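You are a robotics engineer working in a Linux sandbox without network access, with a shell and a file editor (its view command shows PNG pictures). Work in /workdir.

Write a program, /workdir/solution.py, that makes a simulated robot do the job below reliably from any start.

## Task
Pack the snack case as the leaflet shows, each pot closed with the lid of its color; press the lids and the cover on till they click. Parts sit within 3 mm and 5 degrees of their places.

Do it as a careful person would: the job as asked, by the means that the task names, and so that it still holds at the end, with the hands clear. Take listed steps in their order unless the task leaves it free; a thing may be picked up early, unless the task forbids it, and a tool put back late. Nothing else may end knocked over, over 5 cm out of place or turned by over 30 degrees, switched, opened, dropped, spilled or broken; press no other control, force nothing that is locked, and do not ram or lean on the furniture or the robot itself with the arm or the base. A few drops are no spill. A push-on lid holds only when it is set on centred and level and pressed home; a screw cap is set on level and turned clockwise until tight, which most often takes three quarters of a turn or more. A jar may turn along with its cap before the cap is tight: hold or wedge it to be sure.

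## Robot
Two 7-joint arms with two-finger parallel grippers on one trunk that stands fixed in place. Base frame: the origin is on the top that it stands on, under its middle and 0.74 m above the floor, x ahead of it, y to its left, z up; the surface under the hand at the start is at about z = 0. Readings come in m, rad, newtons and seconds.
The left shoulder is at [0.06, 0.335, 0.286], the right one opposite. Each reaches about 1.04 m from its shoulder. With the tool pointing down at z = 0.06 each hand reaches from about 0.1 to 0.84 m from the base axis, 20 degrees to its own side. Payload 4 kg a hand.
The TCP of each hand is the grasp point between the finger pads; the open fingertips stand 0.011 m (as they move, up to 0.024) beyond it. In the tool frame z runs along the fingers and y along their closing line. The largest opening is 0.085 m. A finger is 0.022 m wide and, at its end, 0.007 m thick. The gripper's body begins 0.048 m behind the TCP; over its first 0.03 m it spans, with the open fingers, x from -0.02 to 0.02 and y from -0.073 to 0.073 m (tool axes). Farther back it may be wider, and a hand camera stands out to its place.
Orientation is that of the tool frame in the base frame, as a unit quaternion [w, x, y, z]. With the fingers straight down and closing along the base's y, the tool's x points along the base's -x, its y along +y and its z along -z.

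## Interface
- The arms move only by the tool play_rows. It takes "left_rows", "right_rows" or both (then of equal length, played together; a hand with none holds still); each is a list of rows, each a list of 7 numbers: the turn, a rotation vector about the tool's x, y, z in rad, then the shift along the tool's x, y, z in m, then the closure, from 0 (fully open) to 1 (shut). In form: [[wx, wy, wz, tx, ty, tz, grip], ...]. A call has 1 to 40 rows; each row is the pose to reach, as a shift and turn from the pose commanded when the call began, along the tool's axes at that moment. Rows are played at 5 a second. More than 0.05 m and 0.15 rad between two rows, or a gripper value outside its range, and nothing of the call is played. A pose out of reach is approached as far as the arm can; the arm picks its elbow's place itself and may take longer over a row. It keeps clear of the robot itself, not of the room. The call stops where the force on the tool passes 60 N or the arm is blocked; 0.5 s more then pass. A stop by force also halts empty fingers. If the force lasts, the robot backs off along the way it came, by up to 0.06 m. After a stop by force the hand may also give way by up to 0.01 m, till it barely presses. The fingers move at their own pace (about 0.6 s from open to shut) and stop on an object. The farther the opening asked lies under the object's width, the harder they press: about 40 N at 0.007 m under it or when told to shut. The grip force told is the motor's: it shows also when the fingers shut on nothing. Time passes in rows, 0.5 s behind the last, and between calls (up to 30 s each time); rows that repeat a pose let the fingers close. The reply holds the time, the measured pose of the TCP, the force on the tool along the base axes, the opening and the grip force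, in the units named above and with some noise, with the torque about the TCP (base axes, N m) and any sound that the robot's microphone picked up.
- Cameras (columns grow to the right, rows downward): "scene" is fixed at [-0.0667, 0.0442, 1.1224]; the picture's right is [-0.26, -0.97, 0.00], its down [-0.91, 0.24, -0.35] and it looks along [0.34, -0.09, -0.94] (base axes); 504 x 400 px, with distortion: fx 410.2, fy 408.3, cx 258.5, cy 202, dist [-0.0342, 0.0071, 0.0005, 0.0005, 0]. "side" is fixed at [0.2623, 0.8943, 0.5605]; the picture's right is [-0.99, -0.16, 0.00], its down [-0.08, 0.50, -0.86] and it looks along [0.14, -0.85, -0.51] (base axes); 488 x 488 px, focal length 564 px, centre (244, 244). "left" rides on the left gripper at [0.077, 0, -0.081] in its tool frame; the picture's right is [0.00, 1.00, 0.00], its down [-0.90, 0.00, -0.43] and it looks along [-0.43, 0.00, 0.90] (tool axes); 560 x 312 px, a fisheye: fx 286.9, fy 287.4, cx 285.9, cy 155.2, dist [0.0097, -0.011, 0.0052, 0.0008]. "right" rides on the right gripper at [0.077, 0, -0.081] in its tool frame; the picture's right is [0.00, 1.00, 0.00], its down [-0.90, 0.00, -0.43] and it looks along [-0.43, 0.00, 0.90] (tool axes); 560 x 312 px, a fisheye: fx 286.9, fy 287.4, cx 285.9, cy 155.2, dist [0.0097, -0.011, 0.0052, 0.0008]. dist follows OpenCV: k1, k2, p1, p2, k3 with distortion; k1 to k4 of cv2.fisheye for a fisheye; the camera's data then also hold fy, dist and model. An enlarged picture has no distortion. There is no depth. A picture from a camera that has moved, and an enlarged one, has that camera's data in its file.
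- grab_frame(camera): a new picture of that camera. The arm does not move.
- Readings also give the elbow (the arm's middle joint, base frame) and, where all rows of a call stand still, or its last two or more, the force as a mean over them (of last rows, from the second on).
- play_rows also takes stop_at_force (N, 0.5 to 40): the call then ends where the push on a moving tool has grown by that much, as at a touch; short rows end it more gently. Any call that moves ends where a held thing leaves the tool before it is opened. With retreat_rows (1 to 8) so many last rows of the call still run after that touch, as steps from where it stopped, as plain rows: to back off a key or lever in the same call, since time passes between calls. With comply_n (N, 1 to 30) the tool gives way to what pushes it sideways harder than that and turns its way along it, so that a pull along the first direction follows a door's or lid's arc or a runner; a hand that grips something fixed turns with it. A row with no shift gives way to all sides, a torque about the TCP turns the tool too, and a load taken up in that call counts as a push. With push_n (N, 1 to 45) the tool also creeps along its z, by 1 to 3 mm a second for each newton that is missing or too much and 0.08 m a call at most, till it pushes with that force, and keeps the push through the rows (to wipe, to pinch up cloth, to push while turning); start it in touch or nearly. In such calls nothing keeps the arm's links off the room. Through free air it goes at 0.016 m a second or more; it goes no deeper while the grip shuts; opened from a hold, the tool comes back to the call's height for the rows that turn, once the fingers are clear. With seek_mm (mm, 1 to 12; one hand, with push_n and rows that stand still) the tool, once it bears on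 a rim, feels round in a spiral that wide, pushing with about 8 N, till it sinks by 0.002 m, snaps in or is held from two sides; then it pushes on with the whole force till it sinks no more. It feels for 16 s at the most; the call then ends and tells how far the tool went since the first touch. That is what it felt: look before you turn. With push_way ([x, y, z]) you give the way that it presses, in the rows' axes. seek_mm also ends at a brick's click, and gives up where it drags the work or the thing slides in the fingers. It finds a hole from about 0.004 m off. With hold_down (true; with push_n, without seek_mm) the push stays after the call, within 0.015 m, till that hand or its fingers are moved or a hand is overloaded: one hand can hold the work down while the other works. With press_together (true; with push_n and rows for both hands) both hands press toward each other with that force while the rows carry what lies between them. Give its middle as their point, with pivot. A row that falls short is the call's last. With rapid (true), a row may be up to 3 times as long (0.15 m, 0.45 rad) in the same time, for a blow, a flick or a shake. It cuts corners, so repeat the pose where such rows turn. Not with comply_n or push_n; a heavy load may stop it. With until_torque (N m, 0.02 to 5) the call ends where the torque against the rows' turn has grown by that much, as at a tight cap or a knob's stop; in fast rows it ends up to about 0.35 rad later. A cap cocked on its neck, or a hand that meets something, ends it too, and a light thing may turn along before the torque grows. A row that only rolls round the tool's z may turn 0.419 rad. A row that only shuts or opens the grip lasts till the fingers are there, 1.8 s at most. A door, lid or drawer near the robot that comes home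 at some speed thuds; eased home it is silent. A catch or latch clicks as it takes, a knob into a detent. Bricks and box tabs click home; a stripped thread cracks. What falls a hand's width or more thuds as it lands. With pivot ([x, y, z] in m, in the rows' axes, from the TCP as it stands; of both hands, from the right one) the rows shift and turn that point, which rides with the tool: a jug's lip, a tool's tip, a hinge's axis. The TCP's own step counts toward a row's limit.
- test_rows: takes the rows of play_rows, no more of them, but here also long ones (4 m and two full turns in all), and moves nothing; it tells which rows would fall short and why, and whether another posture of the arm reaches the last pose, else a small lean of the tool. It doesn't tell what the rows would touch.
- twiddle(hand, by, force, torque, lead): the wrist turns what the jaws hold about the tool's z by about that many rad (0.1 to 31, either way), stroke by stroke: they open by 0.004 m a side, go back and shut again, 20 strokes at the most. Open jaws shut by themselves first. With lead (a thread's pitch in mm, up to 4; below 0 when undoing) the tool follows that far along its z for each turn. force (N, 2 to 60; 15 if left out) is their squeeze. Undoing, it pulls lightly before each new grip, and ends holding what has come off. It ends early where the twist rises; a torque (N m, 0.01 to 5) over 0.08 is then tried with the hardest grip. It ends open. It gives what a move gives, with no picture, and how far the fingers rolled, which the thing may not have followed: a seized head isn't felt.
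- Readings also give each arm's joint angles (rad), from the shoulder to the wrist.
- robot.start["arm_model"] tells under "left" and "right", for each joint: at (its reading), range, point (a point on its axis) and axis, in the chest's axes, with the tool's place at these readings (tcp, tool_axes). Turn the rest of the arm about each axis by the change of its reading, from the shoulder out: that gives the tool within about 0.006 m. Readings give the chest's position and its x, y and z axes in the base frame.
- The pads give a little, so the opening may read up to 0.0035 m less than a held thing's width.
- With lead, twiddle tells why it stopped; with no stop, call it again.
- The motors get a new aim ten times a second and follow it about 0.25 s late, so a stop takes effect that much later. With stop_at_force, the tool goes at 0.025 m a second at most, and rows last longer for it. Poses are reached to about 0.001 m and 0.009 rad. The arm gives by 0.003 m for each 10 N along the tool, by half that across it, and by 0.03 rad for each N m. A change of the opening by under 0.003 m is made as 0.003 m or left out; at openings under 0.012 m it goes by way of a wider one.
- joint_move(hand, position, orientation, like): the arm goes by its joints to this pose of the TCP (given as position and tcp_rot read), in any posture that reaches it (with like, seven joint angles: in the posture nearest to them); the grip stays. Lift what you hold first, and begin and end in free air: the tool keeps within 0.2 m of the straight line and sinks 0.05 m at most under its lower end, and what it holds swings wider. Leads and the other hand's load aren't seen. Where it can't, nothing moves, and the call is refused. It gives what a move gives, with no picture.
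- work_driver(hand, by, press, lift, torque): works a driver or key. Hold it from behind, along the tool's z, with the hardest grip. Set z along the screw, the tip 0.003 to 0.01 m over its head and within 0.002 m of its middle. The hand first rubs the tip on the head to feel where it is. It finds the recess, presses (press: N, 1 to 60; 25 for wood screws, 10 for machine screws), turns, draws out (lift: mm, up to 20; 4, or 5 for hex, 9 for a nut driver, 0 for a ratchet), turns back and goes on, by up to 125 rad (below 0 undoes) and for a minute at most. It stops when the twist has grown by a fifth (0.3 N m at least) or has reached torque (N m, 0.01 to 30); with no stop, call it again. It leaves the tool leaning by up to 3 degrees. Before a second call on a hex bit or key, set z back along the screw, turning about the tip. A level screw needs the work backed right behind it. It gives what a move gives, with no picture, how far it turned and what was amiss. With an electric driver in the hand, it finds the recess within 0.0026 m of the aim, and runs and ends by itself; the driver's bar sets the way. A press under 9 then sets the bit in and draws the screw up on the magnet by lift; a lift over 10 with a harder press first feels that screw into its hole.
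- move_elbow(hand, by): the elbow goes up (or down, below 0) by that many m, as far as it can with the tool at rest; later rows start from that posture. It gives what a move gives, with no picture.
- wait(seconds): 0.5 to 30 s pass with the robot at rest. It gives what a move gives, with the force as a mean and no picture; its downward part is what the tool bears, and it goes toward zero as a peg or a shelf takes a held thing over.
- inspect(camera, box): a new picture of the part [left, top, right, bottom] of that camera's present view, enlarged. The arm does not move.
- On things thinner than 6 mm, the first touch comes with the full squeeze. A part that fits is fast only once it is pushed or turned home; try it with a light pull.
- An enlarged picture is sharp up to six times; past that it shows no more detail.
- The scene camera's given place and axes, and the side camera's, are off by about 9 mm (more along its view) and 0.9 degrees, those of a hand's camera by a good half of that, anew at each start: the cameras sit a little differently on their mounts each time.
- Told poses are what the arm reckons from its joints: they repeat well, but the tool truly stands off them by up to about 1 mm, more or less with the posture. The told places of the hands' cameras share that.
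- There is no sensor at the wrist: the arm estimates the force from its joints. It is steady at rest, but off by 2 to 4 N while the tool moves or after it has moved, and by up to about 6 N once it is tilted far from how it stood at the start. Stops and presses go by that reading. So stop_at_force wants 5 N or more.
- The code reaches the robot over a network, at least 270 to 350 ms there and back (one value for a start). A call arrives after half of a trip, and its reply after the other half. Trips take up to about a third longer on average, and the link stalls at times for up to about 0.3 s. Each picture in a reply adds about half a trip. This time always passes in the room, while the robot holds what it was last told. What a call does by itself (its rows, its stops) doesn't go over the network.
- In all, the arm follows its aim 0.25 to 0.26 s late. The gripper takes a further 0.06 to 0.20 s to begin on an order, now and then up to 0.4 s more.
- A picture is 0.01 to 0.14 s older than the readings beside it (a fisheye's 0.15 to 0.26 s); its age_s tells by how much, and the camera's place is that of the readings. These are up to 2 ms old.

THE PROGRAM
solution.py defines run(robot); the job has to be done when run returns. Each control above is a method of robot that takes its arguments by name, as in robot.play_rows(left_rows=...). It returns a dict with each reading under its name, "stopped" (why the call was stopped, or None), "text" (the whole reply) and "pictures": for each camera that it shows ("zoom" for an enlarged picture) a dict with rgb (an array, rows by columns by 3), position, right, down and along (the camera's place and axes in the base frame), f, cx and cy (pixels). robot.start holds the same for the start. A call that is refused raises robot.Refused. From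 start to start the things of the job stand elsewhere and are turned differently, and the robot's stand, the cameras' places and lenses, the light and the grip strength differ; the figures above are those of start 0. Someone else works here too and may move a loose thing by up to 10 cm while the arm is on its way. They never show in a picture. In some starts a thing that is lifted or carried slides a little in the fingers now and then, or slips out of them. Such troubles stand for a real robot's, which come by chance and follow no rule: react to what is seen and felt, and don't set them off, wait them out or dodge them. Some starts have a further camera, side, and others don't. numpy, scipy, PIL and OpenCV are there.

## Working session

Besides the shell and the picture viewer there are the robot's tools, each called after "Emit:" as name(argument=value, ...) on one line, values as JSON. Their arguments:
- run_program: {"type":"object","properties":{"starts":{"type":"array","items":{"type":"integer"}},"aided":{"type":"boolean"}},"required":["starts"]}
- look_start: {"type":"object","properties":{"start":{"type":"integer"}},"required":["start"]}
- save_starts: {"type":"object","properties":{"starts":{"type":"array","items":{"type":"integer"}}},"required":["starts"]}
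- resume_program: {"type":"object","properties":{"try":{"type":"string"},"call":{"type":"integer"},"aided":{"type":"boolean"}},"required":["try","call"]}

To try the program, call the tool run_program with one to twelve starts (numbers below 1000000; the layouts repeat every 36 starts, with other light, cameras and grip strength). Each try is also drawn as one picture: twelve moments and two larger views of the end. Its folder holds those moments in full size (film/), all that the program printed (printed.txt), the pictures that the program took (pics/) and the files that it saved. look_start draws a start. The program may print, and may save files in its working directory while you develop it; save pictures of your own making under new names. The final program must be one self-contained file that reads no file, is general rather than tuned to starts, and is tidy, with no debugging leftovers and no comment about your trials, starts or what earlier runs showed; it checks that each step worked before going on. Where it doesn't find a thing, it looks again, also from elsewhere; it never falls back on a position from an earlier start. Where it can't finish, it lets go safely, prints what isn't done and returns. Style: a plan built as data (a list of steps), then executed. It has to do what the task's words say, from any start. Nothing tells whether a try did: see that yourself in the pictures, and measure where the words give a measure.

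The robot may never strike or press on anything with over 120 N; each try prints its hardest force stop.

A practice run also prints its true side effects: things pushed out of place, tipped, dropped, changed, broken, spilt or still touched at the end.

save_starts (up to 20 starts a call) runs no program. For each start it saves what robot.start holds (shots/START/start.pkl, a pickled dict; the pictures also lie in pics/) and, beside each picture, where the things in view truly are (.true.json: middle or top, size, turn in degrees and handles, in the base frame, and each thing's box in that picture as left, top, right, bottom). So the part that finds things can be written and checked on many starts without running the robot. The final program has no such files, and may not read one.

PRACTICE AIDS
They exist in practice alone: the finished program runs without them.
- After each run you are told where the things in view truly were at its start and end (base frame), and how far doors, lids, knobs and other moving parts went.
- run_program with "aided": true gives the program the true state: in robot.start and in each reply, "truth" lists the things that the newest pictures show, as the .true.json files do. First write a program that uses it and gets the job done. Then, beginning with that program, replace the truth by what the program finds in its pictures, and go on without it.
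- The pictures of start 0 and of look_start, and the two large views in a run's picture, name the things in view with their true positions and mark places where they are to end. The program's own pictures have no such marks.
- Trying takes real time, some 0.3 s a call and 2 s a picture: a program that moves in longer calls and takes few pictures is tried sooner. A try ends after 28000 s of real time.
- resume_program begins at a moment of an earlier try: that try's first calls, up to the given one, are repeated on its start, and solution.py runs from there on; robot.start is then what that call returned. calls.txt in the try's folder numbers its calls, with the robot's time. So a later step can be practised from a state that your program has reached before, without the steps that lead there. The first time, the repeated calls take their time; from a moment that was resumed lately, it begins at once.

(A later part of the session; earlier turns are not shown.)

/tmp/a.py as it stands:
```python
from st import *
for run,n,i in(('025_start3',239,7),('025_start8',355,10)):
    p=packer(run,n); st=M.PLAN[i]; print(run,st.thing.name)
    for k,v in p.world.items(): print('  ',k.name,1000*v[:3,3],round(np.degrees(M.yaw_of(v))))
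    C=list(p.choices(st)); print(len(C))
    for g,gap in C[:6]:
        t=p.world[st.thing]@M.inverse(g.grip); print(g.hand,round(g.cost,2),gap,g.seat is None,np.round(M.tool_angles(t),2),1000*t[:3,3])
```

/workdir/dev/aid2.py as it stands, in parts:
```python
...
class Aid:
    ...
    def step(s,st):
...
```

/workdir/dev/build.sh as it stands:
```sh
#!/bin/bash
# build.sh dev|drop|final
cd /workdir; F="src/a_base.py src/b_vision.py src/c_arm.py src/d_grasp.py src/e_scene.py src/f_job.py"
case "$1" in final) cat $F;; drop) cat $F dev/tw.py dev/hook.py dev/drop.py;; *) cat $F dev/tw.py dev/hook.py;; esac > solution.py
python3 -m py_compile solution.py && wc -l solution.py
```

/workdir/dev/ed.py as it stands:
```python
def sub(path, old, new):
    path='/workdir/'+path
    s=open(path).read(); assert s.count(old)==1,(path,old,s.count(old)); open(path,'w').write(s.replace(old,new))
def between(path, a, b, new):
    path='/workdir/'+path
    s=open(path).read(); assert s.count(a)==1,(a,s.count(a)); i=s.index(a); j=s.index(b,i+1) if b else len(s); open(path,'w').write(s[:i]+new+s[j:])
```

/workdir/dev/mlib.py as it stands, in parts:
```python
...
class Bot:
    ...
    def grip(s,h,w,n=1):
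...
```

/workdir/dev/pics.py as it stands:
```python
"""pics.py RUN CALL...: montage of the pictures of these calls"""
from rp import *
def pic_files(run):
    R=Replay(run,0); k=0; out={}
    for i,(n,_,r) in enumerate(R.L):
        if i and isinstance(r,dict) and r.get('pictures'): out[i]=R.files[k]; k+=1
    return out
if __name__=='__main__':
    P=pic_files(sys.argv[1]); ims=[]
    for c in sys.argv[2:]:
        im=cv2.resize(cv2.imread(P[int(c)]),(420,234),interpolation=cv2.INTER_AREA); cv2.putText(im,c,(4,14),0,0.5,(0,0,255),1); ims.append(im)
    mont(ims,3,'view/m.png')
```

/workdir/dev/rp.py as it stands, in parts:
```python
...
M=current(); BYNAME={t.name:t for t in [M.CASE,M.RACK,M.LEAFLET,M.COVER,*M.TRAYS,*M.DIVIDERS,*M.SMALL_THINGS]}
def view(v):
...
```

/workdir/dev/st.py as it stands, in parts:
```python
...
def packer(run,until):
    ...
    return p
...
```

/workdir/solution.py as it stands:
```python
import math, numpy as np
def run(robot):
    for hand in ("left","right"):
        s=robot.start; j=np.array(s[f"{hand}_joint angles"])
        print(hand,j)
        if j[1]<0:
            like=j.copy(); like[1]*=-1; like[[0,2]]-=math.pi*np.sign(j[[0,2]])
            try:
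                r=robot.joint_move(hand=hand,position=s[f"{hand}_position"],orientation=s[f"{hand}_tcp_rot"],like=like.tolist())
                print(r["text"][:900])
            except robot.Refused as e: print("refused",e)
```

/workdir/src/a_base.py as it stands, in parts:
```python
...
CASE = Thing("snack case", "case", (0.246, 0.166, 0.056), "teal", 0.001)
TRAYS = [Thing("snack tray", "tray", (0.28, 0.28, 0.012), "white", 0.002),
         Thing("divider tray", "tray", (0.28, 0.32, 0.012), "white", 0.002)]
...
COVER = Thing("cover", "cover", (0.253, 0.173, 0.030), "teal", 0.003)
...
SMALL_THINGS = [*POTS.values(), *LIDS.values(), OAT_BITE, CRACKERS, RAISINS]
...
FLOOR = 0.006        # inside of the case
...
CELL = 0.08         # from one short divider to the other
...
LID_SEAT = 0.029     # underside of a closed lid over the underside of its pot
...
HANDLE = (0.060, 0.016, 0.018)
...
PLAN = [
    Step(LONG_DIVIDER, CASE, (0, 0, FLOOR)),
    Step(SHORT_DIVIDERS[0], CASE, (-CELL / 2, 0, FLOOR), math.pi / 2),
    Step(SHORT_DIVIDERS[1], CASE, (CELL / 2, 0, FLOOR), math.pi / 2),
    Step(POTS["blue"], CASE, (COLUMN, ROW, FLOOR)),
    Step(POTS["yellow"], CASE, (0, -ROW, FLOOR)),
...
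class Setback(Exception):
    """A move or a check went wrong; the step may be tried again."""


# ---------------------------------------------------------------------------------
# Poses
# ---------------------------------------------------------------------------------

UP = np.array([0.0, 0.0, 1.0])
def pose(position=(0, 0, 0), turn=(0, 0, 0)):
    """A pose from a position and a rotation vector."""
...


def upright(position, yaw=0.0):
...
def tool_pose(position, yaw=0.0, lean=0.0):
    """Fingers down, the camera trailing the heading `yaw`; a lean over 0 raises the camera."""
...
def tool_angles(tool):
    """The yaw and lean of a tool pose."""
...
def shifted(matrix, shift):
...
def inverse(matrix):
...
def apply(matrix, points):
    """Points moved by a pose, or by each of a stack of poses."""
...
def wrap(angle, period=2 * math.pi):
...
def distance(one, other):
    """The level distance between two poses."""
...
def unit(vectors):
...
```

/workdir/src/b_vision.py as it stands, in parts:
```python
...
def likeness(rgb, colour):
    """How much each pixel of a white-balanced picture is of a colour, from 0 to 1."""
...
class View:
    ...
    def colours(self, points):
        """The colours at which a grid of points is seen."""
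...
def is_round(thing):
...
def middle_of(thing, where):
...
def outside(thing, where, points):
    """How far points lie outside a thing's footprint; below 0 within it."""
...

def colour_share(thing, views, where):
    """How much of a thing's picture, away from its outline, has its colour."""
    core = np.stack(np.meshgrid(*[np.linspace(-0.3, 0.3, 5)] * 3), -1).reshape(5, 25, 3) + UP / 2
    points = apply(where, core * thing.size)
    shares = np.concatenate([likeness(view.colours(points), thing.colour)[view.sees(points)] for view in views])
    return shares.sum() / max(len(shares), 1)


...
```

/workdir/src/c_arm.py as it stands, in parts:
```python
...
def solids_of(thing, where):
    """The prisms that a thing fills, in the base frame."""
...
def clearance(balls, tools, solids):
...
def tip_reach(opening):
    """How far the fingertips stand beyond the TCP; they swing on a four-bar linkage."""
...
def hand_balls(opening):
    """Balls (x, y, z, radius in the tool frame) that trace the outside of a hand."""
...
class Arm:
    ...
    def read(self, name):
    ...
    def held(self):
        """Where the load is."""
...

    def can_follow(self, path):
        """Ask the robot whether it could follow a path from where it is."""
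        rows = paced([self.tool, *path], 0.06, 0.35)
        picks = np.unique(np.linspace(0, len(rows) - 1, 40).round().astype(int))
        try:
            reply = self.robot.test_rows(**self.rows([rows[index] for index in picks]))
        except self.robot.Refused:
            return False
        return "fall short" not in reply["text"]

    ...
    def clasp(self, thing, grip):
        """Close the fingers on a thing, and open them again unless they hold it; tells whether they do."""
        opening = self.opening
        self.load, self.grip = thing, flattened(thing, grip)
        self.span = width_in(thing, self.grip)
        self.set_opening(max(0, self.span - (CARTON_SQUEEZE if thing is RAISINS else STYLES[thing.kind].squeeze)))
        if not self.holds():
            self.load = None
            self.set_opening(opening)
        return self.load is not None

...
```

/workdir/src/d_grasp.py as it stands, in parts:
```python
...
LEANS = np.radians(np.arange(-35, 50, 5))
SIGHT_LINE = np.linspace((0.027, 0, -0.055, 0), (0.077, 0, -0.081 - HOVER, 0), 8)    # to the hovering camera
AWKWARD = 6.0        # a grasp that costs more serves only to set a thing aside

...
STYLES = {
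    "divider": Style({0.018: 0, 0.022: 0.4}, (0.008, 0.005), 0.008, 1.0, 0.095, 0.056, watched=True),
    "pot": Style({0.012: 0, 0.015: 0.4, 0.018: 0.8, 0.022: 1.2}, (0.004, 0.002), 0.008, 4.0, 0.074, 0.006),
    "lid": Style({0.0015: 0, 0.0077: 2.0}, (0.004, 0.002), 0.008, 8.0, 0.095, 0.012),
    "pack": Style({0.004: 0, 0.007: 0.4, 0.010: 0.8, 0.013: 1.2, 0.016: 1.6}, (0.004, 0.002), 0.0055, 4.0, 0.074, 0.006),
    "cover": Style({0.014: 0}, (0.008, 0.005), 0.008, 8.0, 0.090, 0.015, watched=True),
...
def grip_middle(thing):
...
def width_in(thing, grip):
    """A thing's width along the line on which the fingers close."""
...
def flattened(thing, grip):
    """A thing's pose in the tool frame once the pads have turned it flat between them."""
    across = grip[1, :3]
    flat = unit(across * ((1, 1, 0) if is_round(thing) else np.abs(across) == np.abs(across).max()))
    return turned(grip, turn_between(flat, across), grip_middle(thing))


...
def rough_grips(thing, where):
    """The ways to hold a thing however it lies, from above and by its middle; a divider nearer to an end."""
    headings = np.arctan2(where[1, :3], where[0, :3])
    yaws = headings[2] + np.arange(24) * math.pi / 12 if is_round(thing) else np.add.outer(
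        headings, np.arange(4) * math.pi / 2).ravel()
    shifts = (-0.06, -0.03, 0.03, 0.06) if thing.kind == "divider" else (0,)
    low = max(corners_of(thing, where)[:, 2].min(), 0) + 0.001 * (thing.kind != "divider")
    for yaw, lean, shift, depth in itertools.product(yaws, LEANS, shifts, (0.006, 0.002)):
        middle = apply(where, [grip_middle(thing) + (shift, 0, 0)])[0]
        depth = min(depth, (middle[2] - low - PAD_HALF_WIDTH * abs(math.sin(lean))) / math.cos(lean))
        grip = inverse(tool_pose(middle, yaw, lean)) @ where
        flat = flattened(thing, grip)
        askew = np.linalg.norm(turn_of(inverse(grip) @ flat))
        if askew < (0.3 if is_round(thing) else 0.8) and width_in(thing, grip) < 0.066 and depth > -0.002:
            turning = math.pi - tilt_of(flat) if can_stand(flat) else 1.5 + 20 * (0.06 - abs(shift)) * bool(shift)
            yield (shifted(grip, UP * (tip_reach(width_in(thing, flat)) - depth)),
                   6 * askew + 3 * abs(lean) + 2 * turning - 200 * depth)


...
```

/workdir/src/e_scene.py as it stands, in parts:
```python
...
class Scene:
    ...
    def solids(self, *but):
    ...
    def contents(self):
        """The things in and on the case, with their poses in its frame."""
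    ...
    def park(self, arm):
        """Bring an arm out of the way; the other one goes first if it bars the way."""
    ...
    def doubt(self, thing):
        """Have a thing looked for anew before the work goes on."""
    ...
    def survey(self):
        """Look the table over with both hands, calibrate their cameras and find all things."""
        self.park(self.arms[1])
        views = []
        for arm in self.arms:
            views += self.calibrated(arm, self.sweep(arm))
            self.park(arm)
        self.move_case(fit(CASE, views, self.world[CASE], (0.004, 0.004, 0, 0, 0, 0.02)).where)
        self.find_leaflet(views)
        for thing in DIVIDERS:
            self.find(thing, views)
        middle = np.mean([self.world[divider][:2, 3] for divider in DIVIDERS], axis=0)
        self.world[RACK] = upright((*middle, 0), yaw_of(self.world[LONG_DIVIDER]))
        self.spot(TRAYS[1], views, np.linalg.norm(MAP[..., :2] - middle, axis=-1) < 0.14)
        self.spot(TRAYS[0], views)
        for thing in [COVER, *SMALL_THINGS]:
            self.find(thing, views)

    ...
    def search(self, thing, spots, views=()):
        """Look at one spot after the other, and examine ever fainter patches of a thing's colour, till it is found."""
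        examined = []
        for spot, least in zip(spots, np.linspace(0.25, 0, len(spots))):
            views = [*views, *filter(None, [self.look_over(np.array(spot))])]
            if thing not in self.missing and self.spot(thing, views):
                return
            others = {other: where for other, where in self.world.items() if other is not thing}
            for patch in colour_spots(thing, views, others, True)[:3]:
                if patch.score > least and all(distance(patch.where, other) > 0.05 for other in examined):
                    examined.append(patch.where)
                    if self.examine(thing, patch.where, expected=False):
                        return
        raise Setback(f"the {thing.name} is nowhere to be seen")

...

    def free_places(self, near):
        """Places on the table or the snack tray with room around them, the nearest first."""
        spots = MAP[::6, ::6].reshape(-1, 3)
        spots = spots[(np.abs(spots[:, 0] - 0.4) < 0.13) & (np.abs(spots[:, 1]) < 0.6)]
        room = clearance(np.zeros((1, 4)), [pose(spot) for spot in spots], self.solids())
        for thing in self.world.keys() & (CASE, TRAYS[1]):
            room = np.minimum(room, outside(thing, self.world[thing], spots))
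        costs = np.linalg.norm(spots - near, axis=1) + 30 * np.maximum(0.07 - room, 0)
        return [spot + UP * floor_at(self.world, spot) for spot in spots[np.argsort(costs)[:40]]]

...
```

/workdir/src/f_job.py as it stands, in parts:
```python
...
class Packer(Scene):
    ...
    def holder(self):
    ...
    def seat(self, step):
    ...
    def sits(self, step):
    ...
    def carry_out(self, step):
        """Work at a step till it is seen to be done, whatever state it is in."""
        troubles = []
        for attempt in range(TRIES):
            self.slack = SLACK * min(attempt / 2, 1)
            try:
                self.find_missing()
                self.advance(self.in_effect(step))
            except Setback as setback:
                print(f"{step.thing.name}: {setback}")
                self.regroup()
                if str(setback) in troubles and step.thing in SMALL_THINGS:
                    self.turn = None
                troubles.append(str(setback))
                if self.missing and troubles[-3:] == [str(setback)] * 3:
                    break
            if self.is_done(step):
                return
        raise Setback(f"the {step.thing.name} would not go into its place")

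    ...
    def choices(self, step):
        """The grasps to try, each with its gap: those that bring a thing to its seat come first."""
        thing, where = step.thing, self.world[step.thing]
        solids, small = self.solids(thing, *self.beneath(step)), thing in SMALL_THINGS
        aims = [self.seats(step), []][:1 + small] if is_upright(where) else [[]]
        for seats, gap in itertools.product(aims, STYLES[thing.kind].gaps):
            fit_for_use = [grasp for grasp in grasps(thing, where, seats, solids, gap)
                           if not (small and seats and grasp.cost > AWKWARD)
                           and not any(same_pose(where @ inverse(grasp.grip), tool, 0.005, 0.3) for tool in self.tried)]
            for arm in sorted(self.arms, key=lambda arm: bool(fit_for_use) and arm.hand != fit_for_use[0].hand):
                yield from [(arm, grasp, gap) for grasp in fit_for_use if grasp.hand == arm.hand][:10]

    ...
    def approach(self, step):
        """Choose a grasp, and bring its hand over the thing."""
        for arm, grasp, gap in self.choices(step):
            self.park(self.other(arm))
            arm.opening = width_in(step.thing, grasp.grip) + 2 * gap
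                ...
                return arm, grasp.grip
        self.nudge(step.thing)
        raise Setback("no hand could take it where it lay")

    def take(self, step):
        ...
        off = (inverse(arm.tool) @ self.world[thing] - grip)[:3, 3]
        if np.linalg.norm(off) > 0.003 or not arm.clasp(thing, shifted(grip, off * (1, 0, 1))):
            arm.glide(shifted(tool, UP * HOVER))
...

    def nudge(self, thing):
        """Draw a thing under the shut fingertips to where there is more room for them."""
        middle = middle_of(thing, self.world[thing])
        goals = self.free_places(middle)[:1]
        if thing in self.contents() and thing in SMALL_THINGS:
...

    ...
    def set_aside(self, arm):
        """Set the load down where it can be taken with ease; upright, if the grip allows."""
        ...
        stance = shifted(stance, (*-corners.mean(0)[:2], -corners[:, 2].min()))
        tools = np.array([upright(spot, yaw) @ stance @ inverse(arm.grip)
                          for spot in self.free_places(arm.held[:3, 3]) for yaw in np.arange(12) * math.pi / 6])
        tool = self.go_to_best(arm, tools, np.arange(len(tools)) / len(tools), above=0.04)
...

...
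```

View /workdir/dev/view/m.png

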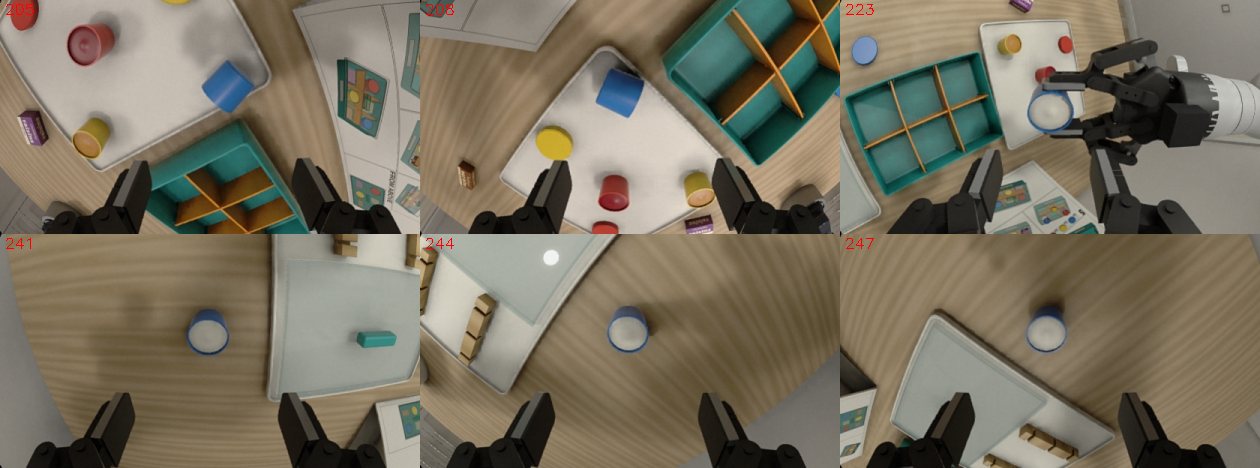

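```bash
cd /workdir/dev; export OMP_NUM_THREADS=1; sed -n 12,28p ../src/b_vision.py; sed -n 148,156p ../src/b_vision.py; sed -n 171,268p ../src/b_vision.py; cat ex.py; cat a.py
```

```text
def ramp(values, edge, width):
    """Rises from 0 to 1 around an edge."""
    return np.clip((values - edge) / width + 0.5, 0, 1)


def likeness(rgb, colour):
    """How much each pixel of a white-balanced picture is of a colour, from 0 to 1."""
    hue, saturation, value = np.moveaxis(cv2.cvtColor(rgb, cv2.COLOR_RGB2HSV), -1, 0)
    if colour == "white":
        return ramp(-saturation, -0.13, 0.06) * ramp(value, 0.42, 0.15)
    middle, half_range, least = COLOURS[colour]
    like = (ramp(-np.abs(wrap(hue - middle, 360)), -half_range, half_range / 2)
            * ramp(saturation, least, 0.12) * ramp(value, 0.11, 0.06))
    if colour == "cream":   # paler than yellow, and printed in green
        return np.minimum(like * ramp(-saturation, -0.33, 0.08) + likeness(rgb, "green"), 1)
    return like

SECTIONS = {"pot": [(0, 0), (0.019, 0), (0.0211, 0.036), (0, 0.036)],
            "lid": [(0, 0), (0.0245, 0), (0.0246, 0.0101), (0.0232, 0.011), (0, 0.011)]}
INNER_RIMS = {"pot": (0.0194, 0.036, 1), "lid": (0.0215, 0, -1)}
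CASE_CORNER = 0.008
GRAZING = 0.3   # glossy faces seen at a flatter angle mirror what lies behind them


def is_round(thing):
    return thing.kind in SECTIONS
def edges_of(thing):
    """Points on a thing's edges, their tangents, and the normals of the faces that meet there."""
    half = np.array(thing.size) / 2
    edges = []
    if is_round(thing):
        section = np.array([(radius, 0, height) for radius, height in SECTIONS[thing.kind]])
        normals = unit(np.cross((0, 1, 0), np.diff(section, axis=0)))
        radius, height, facing = INNER_RIMS[thing.kind]
        corners = [*zip(section[1:-1], normals[:-1], normals[1:]), ((radius, 0, height), facing * UP, facing * UP)]
        for (point, one, other), turn in itertools.product(corners, np.arange(48) * math.pi / 24):
            edges.append(apply(upright((0, 0, 0), turn), [point, (0, 1, 0), one, other]))
    elif thing.kind == "case":
        rim = [(point, tangent, one + other - UP) for point, tangent, one, other
               in box_edges(pose(UP * half[2]), half, thing.rounding, CASE_CORNER) if (one + other)[2] > 0]
        edges = [[point, tangent, UP, out] for point, tangent, out in rim]
        edges += [[point - out * (WALL - 2 * thing.rounding), tangent, UP, -out] for point, tangent, out in rim]
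    elif thing.kind == "tray":
        edges = list(box_edges(pose(UP * half[2]), half, thing.rounding))
    else:
        edges = list(box_edges(*blocks_of(thing, np.eye(4))[0], thing.rounding))
    return np.swapaxes(edges, 0, 1)


def outline(thing, where, eye):
    """The edge points that face the eye, their tangents and outward ways, which of them are on
    the contour, and on which side a top face lies (1 outward, -1 inward, 0 on neither)."""
    points, *ways = edges_of(thing)
    points = apply(where, points)
    tangents, one, other = np.array(ways) @ where[:3, :3].T
    rays = unit(points - eye)
    facing = np.array([-np.sum(normals * rays, axis=1) for normals in (one, other)])
    contour = facing.min(0) < 0
    outward = unit(np.cross(tangents, rays))
    outward *= np.where(np.sum(outward * (one + other), axis=1) < 0, -1, 1)[:, None]
    points = points + thing.rounding * np.where(contour[:, None], outward, unit(one + other))
    shown = (facing.max(0) > GRAZING) & (np.abs(np.sum(tangents * rays, axis=1)) < 0.95)
    if thing is CASE:   # its rim is a smooth bead without creases
        shown &= contour
    top = np.maximum(one[:, 2], other[:, 2]) > 0.9
    top_side = top * np.sign(-np.sum(outward * np.where(one[:, 2:] > other[:, 2:], other, one), axis=1))
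    return [table[shown] for table in (points, tangents, outward, contour, top_side)]


@dataclass
class Trace:
    """The edges that pictures show across the points of an outline."""
    points: np.ndarray
    outward: np.ndarray
    pixel: np.ndarray       # the size of a pixel at each point
    offsets: np.ndarray     # of the likeliest edges, for each point
    weights: np.ndarray

    def slopes(self, pivot):
        """How far each point moves outward for a shift and a turn about the pivot."""
        return np.c_[self.outward, np.cross(self.points - pivot, self.outward)]

    def match(self, moves, width):
        """The offset of the edge that suits each point once it has moved, and how well."""
        widths = np.maximum(width, self.pixel)[:, None]
        suits = self.weights * np.exp(-0.5 * ((self.offsets - moves[:, None]) / widths) ** 2)
        best = suits.argmax(1)[:, None]
        return np.take_along_axis(self.offsets, best, 1)[:, 0], suits.max(1)

    def certainty(self, suits, width):
        """The weights of matches; neighbours share their errors, so each counts for little."""
        return 0.2 * suits / (0.0002 ** 2 + (self.pixel / 2) ** 2 + (width / 4) ** 2)


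def trace(view, thing, where, reach, blocks=()):
    """Look for edges within `reach` of a thing's outline."""
    tables = outline(thing, where, view.eye)
    seen = view.sees(tables[0], blocks)
    if seen.sum() < 6:
        return None
    points, tangents, outward, contour, top_side = (table[seen] for table in tables)
    pixel = np.linalg.norm(points - view.eye, axis=1) / view.focal[0]
    step = np.maximum(pixel, reach / 30)
    count = math.ceil(reach / np.median(step)) + 5
    offsets = step[:, None] * np.arange(-count, count + 1)
    lines = points[:, None] + offsets[..., None] * outward[:, None]
    rgb = sum(view.colours(lines + (tap * pixel[:, None] * tangents)[:, None]) for tap in (-1.5, 0, 1.5)) / 3
    lab = cv2.cvtColor(rgb, cv2.COLOR_RGB2Lab)
    contrast = np.linalg.norm(lab[:, 2:] - lab[:, :-2], axis=-1)
    before, middle, after = contrast[:, 1:-3], contrast[:, 2:-2], contrast[:, 3:-1]
    peak = (middle > before) & (middle >= after)
    offsets = offsets[:, 3:-3] + step[:, None] * (after - before) / np.maximum(2 * (2 * middle - before - after), 1e-6)
    own = likeness(rgb, thing.colour)
    inside, outside = np.maximum(own[:, :-6], own[:, 1:-5]), np.minimum(own[:, 5:-1], own[:, 6:])
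    if thing.kind == "pack":
        kinship = np.where(contour[:, None], 0.7 - 0.5 * outside, 0.4)
    else:
        kinship = 0.35 + contour[:, None] * (0.65 * inside * (1 - outside) - 0.25 * outside * (1 - inside))
    if thing.kind in ("case", "divider"):   # their narrow tops catch the light
        lighter = np.tanh((lab[:, 4:-2, 0] - lab[:, 2:-4, 0]) / 3) * top_side[:, None]
        kinship = np.maximum(kinship + 0.25 * lighter * (1 - inside * (1 - outside)), 0.05)
    weights = peak * kinship * middle ** 2 / (middle ** 2 + 5.0 ** 2)
    best = np.argsort(-weights, axis=1)[:, :6]
    return Trace(points, outward, pixel, *(np.take_along_axis(table, best, 1) for table in (offsets, weights)))
"""ex.py RUN...: dump the inputs of examine() of recorded tries as drops.pkl"""
from rp import *
for run in sys.argv[1:]:
    run,_,until=run.partition(":"); R=Replay(run,int(until or 10**9)); m=module(R.d+'/solution.py'); out=[]; ex=m.Scene.examine; lo=m.Scene.look_over; V=[]; T=[]
    def look(s,*a,**k):
        v=lo(s,*a,**k)
        if v: V.append(v); T.extend(m.REC.T)
        return v
    def exam(s,th,where,*a,**k):
        V.clear(); T.clear(); r=ex(s,th,where,*a,**k); c=[o for o in T if m.TRUE_NAMES.get(o['name']) is th or (o['name']=='short divider' and th in m.SHORT_DIVIDERS)]
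        o=min(c,key=lambda o:np.linalg.norm(np.array(o['centre'])-where[:3,3])) if c else dict(centre=[9,9,0],tilt=-1,yaw=0)
        vs=[dict(vars(v),rgb=np.uint8(v.rgb*255+0.5)) for v in V[-3:]]
        out.append(dict(thing=th.name,views=vs[:1]+vs,truth=o,last=where,asked=where,world={k.name:w for k,w in s.world.items() if k is not th})); return r
    m.Scene.examine=exam; m.Scene.look_over=look
    try:
        with contextlib.redirect_stdout(io.StringIO()): m.run(R)
    except Stop: pass
    pickle.dump(out,open(R.d+'/drops.pkl','wb')); print(run,len(out))
from dr import *
import time
from st import packer
P=packer('025_start8',355); R={}
for i,(n,th,V,W,o,d) in enumerate(samples()):
    if i%2!=int(sys.argv[1]): continue
    t=time.time(); c=np.array(o['centre']); P.world=dict(W); S=[]; P.missing={th:0}
    if n=='9.0': P.world[M.RACK]=M.upright((0.268,-0.292,0),np.radians(-87))
    la=M.__dict__.setdefault('LA',M.lying_anyhow)
    def spy(*a): s=la(*a); S.append(f'{s.score:.2f}'); return s
    M.lying_anyhow=spy
    w=P.make_out(th,V[1:4],d['asked'] if 'asked' in d else M.upright(c+(0.02,-0.015,0),np.radians(o['yaw']+10)),True)
    if w is None: print(n,th.name[:10],'NOT FOUND',*S,flush=True); continue
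    R[n]=w; tl=np.degrees(M.tilt_of(w)); e=1000*np.linalg.norm(M.middle_of(th,w)-c)
    print(n,th.name[:8],o['tilt'],round(tl),f'e{e:.0f}',*S,f'{time.time()-t:.0f}s','BAD' if e>3 or abs(tl-o['tilt'])>6 else '',flush=True)
    pickle.dump(R,open(f'/tmp/S{sys.argv[1]}.pkl','wb'))
```

```bash
cd /workdir/dev; export OMP_NUM_THREADS=1; python - <<'E'
from ed import *
sub('src/c_arm.py','''    def can_follow(self, path):''','''    def unwind(self):
        """Bring a shoulder that is bent backward round to its usual side, where its first joint has room."""
        joints = np.array(self.read("joint angles"))
        if joints[1] < 0:
            joints[:3] = wrap(joints[:3] * (1, -1, 1) + (math.pi, 0, math.pi))
            with contextlib.suppress(self.robot.Refused):
                self.reply = self.robot.joint_move(hand=self.hand, position=self.read("position"),
                                                   orientation=self.read("tcp_rot"), like=joints.tolist())
                self.aim = self.tool

    def can_follow(self, path):''')
sub('src/e_scene.py','''        self.park(self.arms[1])
        views = []''','''        for arm in self.arms:
            arm.unwind()
        self.park(self.arms[1])
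        views = []''')
sub('src/d_grasp.py','''    flat = unit(across * ((1, 1, 0) if is_round(thing) else np.abs(across) == np.abs(across).max()))
''','''    nearness = np.abs(across) / np.add(HANDLE if thing is COVER else thing.size, 0.02)     # it tips to a narrow side
    flat = unit(across * ((1, 1, 0) if is_round(thing) else nearness == nearness.max()))
''')
sub('src/d_grasp.py','''        if askew < (0.3 if is_round(thing) else 0.8) and width_in(thing, grip) < 0.066 and depth > -0.002:
''','''        if (askew < 0.3 or not is_round(thing)) and width_in(thing, grip) < widest and depth > -0.002:
''')
sub('src/d_grasp.py','''    low = max(corners_of''','''    widest = 0.03 if thing is COVER else 0.066
    low = max(corners_of''')
sub('src/b_vision.py','''def colour_share(''','''def shows_filling(pot, views, where):
    """Whether what would be a pot's bottom is seen to have another colour than the pot."""
    bottom = apply(where, [[(x, y, 0) for x in (-0.008, 0, 0.008)] for y in (-0.008, 0, 0.008)])
    facing = [view for view in views if apply(inverse(where), [view.eye])[0, 2] < -0.08]
    return max((likeness(view.colours(bottom), pot.colour).mean() for view in facing), default=1) < 0.3


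def colour_share(''')
sub('src/b_vision.py','''        if is_round(thing):
            return way.score + 0.8''','''        if thing.kind == "pot" and shows_filling(thing, views, way.where):
            return 0.0
        if is_round(thing):
            return way.score + 0.8''')
sub('src/f_job.py','''if str(setback) in troubles and step.thing in SMALL_THINGS:''','''if troubles.count(str(setback)) >= (1 if step.thing in SMALL_THINGS else 2):''')
sub('src/e_scene.py','''    def free_places(self, near):
        """Places on the table or the snack tray with room around them, the nearest first."""''','''    def free_places(self, thing, near):
        """Places on the table or the snack tray with room for a thing, the nearest first."""''')
sub('src/e_scene.py','''        for thing in self.world.keys() & (CASE, TRAYS[1]):
            room = np.minimum(room, outside(thing, self.world[thing], spots))
        costs = np.linalg.norm(spots - near, axis=1) + 30 * np.maximum(0.07 - room, 0)''','''        for other in self.world.keys() & (CASE, TRAYS[1]):
            room = np.minimum(room, outside(other, self.world[other], spots))
        costs = np.linalg.norm(spots - near, axis=1) + 30 * np.maximum(thing.size[0] / 2 + 0.045 - room, 0)''')
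sub('src/f_job.py','self.free_places(middle)','self.free_places(thing, middle)')
sub('src/f_job.py','''        tools = np.array([upright(spot, yaw) @ stance @ inverse(arm.grip)
                          for spot in self.free_places(arm.held[:3, 3]) for yaw in np.arange(12) * math.pi / 6])''','''        spots = self.free_places(thing, arm.held[:3, 3])
        tools = np.array([upright(spot, yaw) @ stance @ inverse(arm.grip)
                          for spot in spots for yaw in np.arange(12) * math.pi / 6])''')
E
cat tw.py | head -5; grep -n 'joint_move\|play_rows' hook.py rp.py | head; grep -n 'def gaps_between' -A3 ../src/c_arm.py | head -3; ./build.sh dev; (timeout 550 python st.py 030_start71 185; ls ../runs/030_start71)
```

```text
TRAY=TRAYS[0]
TRUE_NAMES={'snack case':CASE,'leaflet':LEAFLET,'snack case cover':COVER,'long divider':LONG_DIVIDER,'raisin box':RAISINS,'mini cracker pack':CRACKERS,'oat bite pack':OAT_BITE}
for _c in POTS: TRUE_NAMES[f'{_c} dip pot']=POTS[_c]; TRUE_NAMES[f'{_c} dip pot lid']=LIDS[_c]
def true_pose(o,th): return upright([*o['centre'][:2],o['centre'][2]-th.size[2]/2],math.radians(o['yaw']))
def true_world(T):
54:def gaps_between(balls, tools, solids):
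55-    """For each solid and each tool pose, the least gap to the tool's balls (x, y, z, radius)."""
56-    points = apply(np.asarray(tools), balls[:, :3])
2232 solution.py
calls.txt
film
film.png
out.txt
pics
printed.txt
rec.pkl
solution.py
state185.pkl
```

```bash
cd /workdir/dev; export OMP_NUM_THREADS=1; grep -n '__getattr__' -A8 hook.py | head -14; cat > e.py <<'E'
from st import *
P=packer('030_start71',185); th=M.POTS['blue']; w=P.world[th]; np.set_printoptions(suppress=True,precision=3)
print((M.inverse(P.world[M.CASE])@w)[:3], M.apply(M.inverse(P.world[M.CASE]),[M.middle_of(th,w)]))
S=P.solids(th); out=[]
for g,c in M.rough_grips(th,w):
    t=w@M.inverse(g); wd=M.width_in(th,g)
    out.append((1000*M.clearance(M.hand_balls(wd+0.004),[t],S)[0],*np.round(M.tool_angles(t),2),1000*wd,c,1000*t[2,3]))
for o in sorted(out)[-6:]: print(np.array(o))
E
python e.py; python pics.py 030_start71 161 178 184
```

```text
10:    def __getattr__(s,name):
11-        def call(**k):
12-            s.n+=1
13-            try: r=getattr(s.r,name)(**k)
14-            except s.Refused as e: s.log.append((name,k,str(e))); print('   refused',name,str(e)[:150]); raise
15-            s.log.append((name,k,s.strip(r))); s.t=r.get('t',s.t)
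16-            if name in('grab_frame','inspect'): s.T=r.get('truth',[])
17-            ex=[l[:110] for l in r['text'].split('\n') if l.startswith(('stopped','heard')) or 'out of reach' in l]
18-            if 'push_n' in k: h='left' if 'left_rows' in k else 'right'; ex.append(f"push {k['push_n']} {r[h+'_wrist_force']} {np.round(1000*np.array(r[h+'_position']),1)}")
[[ 0.999 -0.023 -0.041 -0.002]
 [ 0.042  0.052  0.998  0.02 ]
 [-0.021 -0.998  0.052  0.025]] [[-0.003  0.038  0.026]]
[-0.734  0.04  -0.35  42.     3.647 45.192]
[-0.702 -3.1    0.44  42.     3.909 44.512]
[-0.702  0.04  -0.44  42.     3.909 44.512]
[-0.67  -3.1    0.52  42.     4.171 43.691]
[-0.67   0.04  -0.52  42.     4.171 43.691]
[-0.638 -3.1    0.61  42.     4.433 42.736]
```

View /workdir/dev/view/m.png

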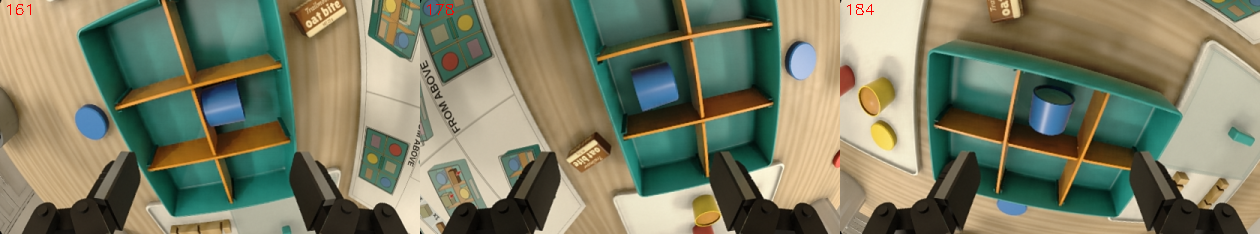

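```bash
cd /workdir/dev; export OMP_NUM_THREADS=1; cat > e.py <<'E'
from rp import *
import itertools
np.set_printoptions(suppress=True,precision=2)
W={M.CASE:np.eye(4)}
for s in M.PLAN[:3]: W[s.thing]=M.upright(s.seat,s.turn)
S=np.vstack([M.solids_of(t,w) for t,w in W.items()])
for cell in ((0,M.ROW),(M.COLUMN,M.ROW)):
  for tip in (0.0077,):
    out=[]; B=M.hand_balls(0.049+0.002)
    for dx,dy in itertools.product(np.arange(-12,13,2)*0.001,repeat=2):
        A=list(itertools.product(np.arange(48)*np.pi/24,(0,0.2,0.4,0.6)))
        T=np.array([M.tool_pose((cell[0]+dx,cell[1]+dy,0.006+tip+0.0*abs(np.sin(l))),y,l)@M.pose(-M.UP*M.tip_reach(0.049)) for y,l in A])
        c=M.clearance(B,T,S); i=c.argmax(); out.append((1000*c[i],1000*dx,1000*dy,*A[i]))
    print(cell,tip,np.array(sorted(out)[-4:]),[o for o in out if abs(o[1])+abs(o[2])<0.1])
E
python e.py
```

```text
(0, 0.0404) 0.0077 [[ 2.5  -2.   -4.    4.06  0.  ]
 [ 2.71  0.   -8.    5.37  0.  ]
 [ 2.89  0.   -4.    5.37  0.  ]
 [ 4.06  0.   -6.    0.92  0.  ]] [(np.float64(2.3900727618679922), np.float64(0.0), np.float64(0.0), np.float64(4.1887902047863905), 0)]
(0.0804, 0.0404) 0.0077 [[ 0.87  2.    0.    3.93  0.2 ]
 [ 0.87  2.    2.    3.93  0.2 ]
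 [ 0.87  0.    0.    3.93  0.2 ]
 [ 1.56 -6.   -6.    0.79  0.  ]] [(np.float64(0.8720045140505908), np.float64(0.0), np.float64(0.0), np.float64(3.926990816987241), 0.2)]
```

```bash
cd /workdir/dev; export OMP_NUM_THREADS=1; python - <<'E'
from ed import *
sub('src/d_grasp.py','''    widest = 0.03''','''    asides = (0, -0.002, 0.002) if is_round(thing) and abs(where[2, 2]) < 0.7 else (0,)     # it rolls into the grip
    widest = 0.03''')
sub('src/d_grasp.py','''    for yaw, lean, shift, depth in itertools.product(yaws, LEANS, shifts, (0.006, 0.002)):''','''    for yaw, lean, shift, depth in itertools.product(yaws, LEANS, shifts, (0.006, 0.002, -0.002)):''')
sub('src/d_grasp.py','''width_in(thing, grip) < widest and depth > -0.002:''','''width_in(thing, grip) < widest and depth >= -0.002:''')
sub('src/d_grasp.py','''            yield (shifted(grip, UP * (tip_reach(width_in(thing, flat)) - depth)),
                   6 * askew + 3 * abs(lean) + 2 * turning - 200 * depth)''','''            for aside in asides:
                yield (shifted(grip, (0, aside, tip_reach(width_in(thing, flat)) - depth)),
                       6 * askew + 3 * abs(lean) + 2 * turning - 200 * depth + 500 * abs(aside))''')
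sub('src/d_grasp.py','''AWKWARD = 6.0 ''','''TIGHT_GAP = 0.001    # between a finger and a thing, where there is no more room
AWKWARD = 6.0 ''')
sub('src/c_arm.py','''        self.span = width_in(thing, self.grip)
''','''        self.grip[1, 3] -= apply(self.grip, [grip_middle(thing)])[0, 1]
        self.span = width_in(thing, self.grip)
''')
sub('src/f_job.py','arm.clasp(thing, shifted(grip, off * (1, 0, 1)))','arm.clasp(thing, shifted(grip, off))')
sub('src/f_job.py','''in itertools.product(aims, STYLES[thing.kind].gaps):''','''in [*itertools.product(aims, STYLES[thing.kind].gaps), ([], TIGHT_GAP)]:''')
sub('src/f_job.py','''        self.nudge(step.thing)
        raise Setback("no hand could take it where it lay")
''','''        self.make_room(step.thing)
        raise Setback("no hand could take it where it lay")
''')
sub('src/f_job.py','''    def nudge(self, thing):''','''    def make_room(self, thing):
        """Take out what sits in the cell into which a thing has fallen, or else shift the thing."""
        fallen = thing in self.contents() and middle_of(thing, self.world[thing])[2] < FLOOR + LID_SEAT
        for step in map(self.in_effect, PLAN if fallen else ()):
            if (step.thing is not thing and step.thing in SMALL_THINGS and step.support is CASE and self.sits(step)
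                    and distance(self.world[thing], self.seat(step)) < CELL * 0.6):
                self.take(step)
                self.set_aside(self.holder())
                return self.doubt(thing)
        self.nudge(thing)

    def nudge(self, thing):''')
sub('src/f_job.py','''                if self.missing and troubles[-3:] == [str(setback)] * 3:
                    break''','''                if isinstance(setback, NotFound) and troubles.count(str(setback)) > 2:
                    break''')
sub('src/a_base.py','''may be tried again."""
''','''may be tried again."""


class NotFound(Setback):
    """A search of the whole table was in vain."""
''')
sub('src/e_scene.py','raise Setback(f"the {thing.name} is nowhere','raise NotFound(f"the {thing.name} is nowhere')
E
grep -n "nudge" hook.py; cat ../runs/030_start54/calls.txt | sed -n '440,448p' | cut -c1-100; for r in 54 78 75 71 69 66 83 72; do grep -A2 'DROP' ../runs/030_start$r/out.txt | grep -E 'DROP|regroup' | cut -c1-50 | tr '\n' ' '; echo; done
```

```text
53:_wrap(Packer,'nudge',None,lambda s,t:'!! nudge')
440 891.2 s test_rows
441 894.5 s play_rows
442 894.8 s grab_frame
443 895.7 s test_rows
444 899.7 s play_rows
445 900.1 s grab_frame
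446 901.0 s test_rows
447 904.1 s play_rows
448 904.4 s grab_frame
!! DROP long divider row 8/15 [ 0.391 -0.264  0.13 [85] 183s !! regroup di83/38 di84/38 !! DROP yellow pot row 8/16 [ 0.302 -0.182  0.109] [298] 602s !! regroup po34/105 po33/105 !! DROP blue lid row 4/24 [0.457 0.019 0.117] [377] 757s !! regroup li42/92 li42/92 !! DROP yellow lid row 18/20 [ 0.342 -0.184  0.118 [427] 853s !! regroup li38/92 li38/92 
!! DROP blue lid row 18/20 [ 0.387 -0.099  0.116] [251] 484s !! regroup li36/91 li36/91 
!! DROP long divider row 3/14 [ 0.338 -0.226  0.13 [61] 129s !! regroup di59/40 di59/40 !! DROP second short divider row 8/18 [ 0.345 -0.1 [144] 272s !! regroup di57/56 di57/56 !! DROP blue lid row 3/31 [0.357 0.131 0.119] [305] 602s !! regroup li38/94 li37/94 !! DROP yellow lid row 12/18 [0.325 0.014 0.124] [364] 710s !! regroup li40/99 li40/99 
!! DROP blue pot row 14/19 [ 0.391 -0.142  0.11 ] [151] 300s !! regroup po38/97 po38/97 
!! DROP first short divider row 14/18 [ 0.349 -0.0 [92] 192s !! regroup di59/33 di59/33 
!! DROP blue lid row 18/23 [ 0.408 -0.16   0.118] [227] 449s !! regroup li37/91 li37/91 !! DROP cover row 13/15 [ 0.369 -0.084  0.128] [418] 796s !! regroup co80/58 co80/58 
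!! DROP long divider row 8/15 [ 0.342 -0.119  0.13 [61] 134s !! regroup di58/34 di58/34 
!! DROP second short divider row 3/18 [ 0.264 -0.3 [123] 254s !! regroup di58/39 di58/39 !! DROP blue pot row 8/20 [0.469 0.04  0.109] [189] 394s !! regroup po48/101 po48/101 
```

```bash
cd /workdir/dev; python - <<'E'
from ed import *
sub('src/f_job.py','''                self.set_aside(self.holder())
                return self.doubt(thing)
''','''                self.set_aside(self.holder())
                self.doubt(thing)
                return
''')
E
sed -i "s/^_wrap(Packer,'nudge',None,lambda s,t:'!! nudge')/&\n_wrap(Packer,'make_room',None,lambda s,t:'!! nudge make_room')/" hook.py; ./build.sh drop; df -h /workdir | tail -1; du -sh ../runs
```

```text
2276 solution.py
/dev/vda        252G  5.7G   76G   7% /
4.2G	../runs
```

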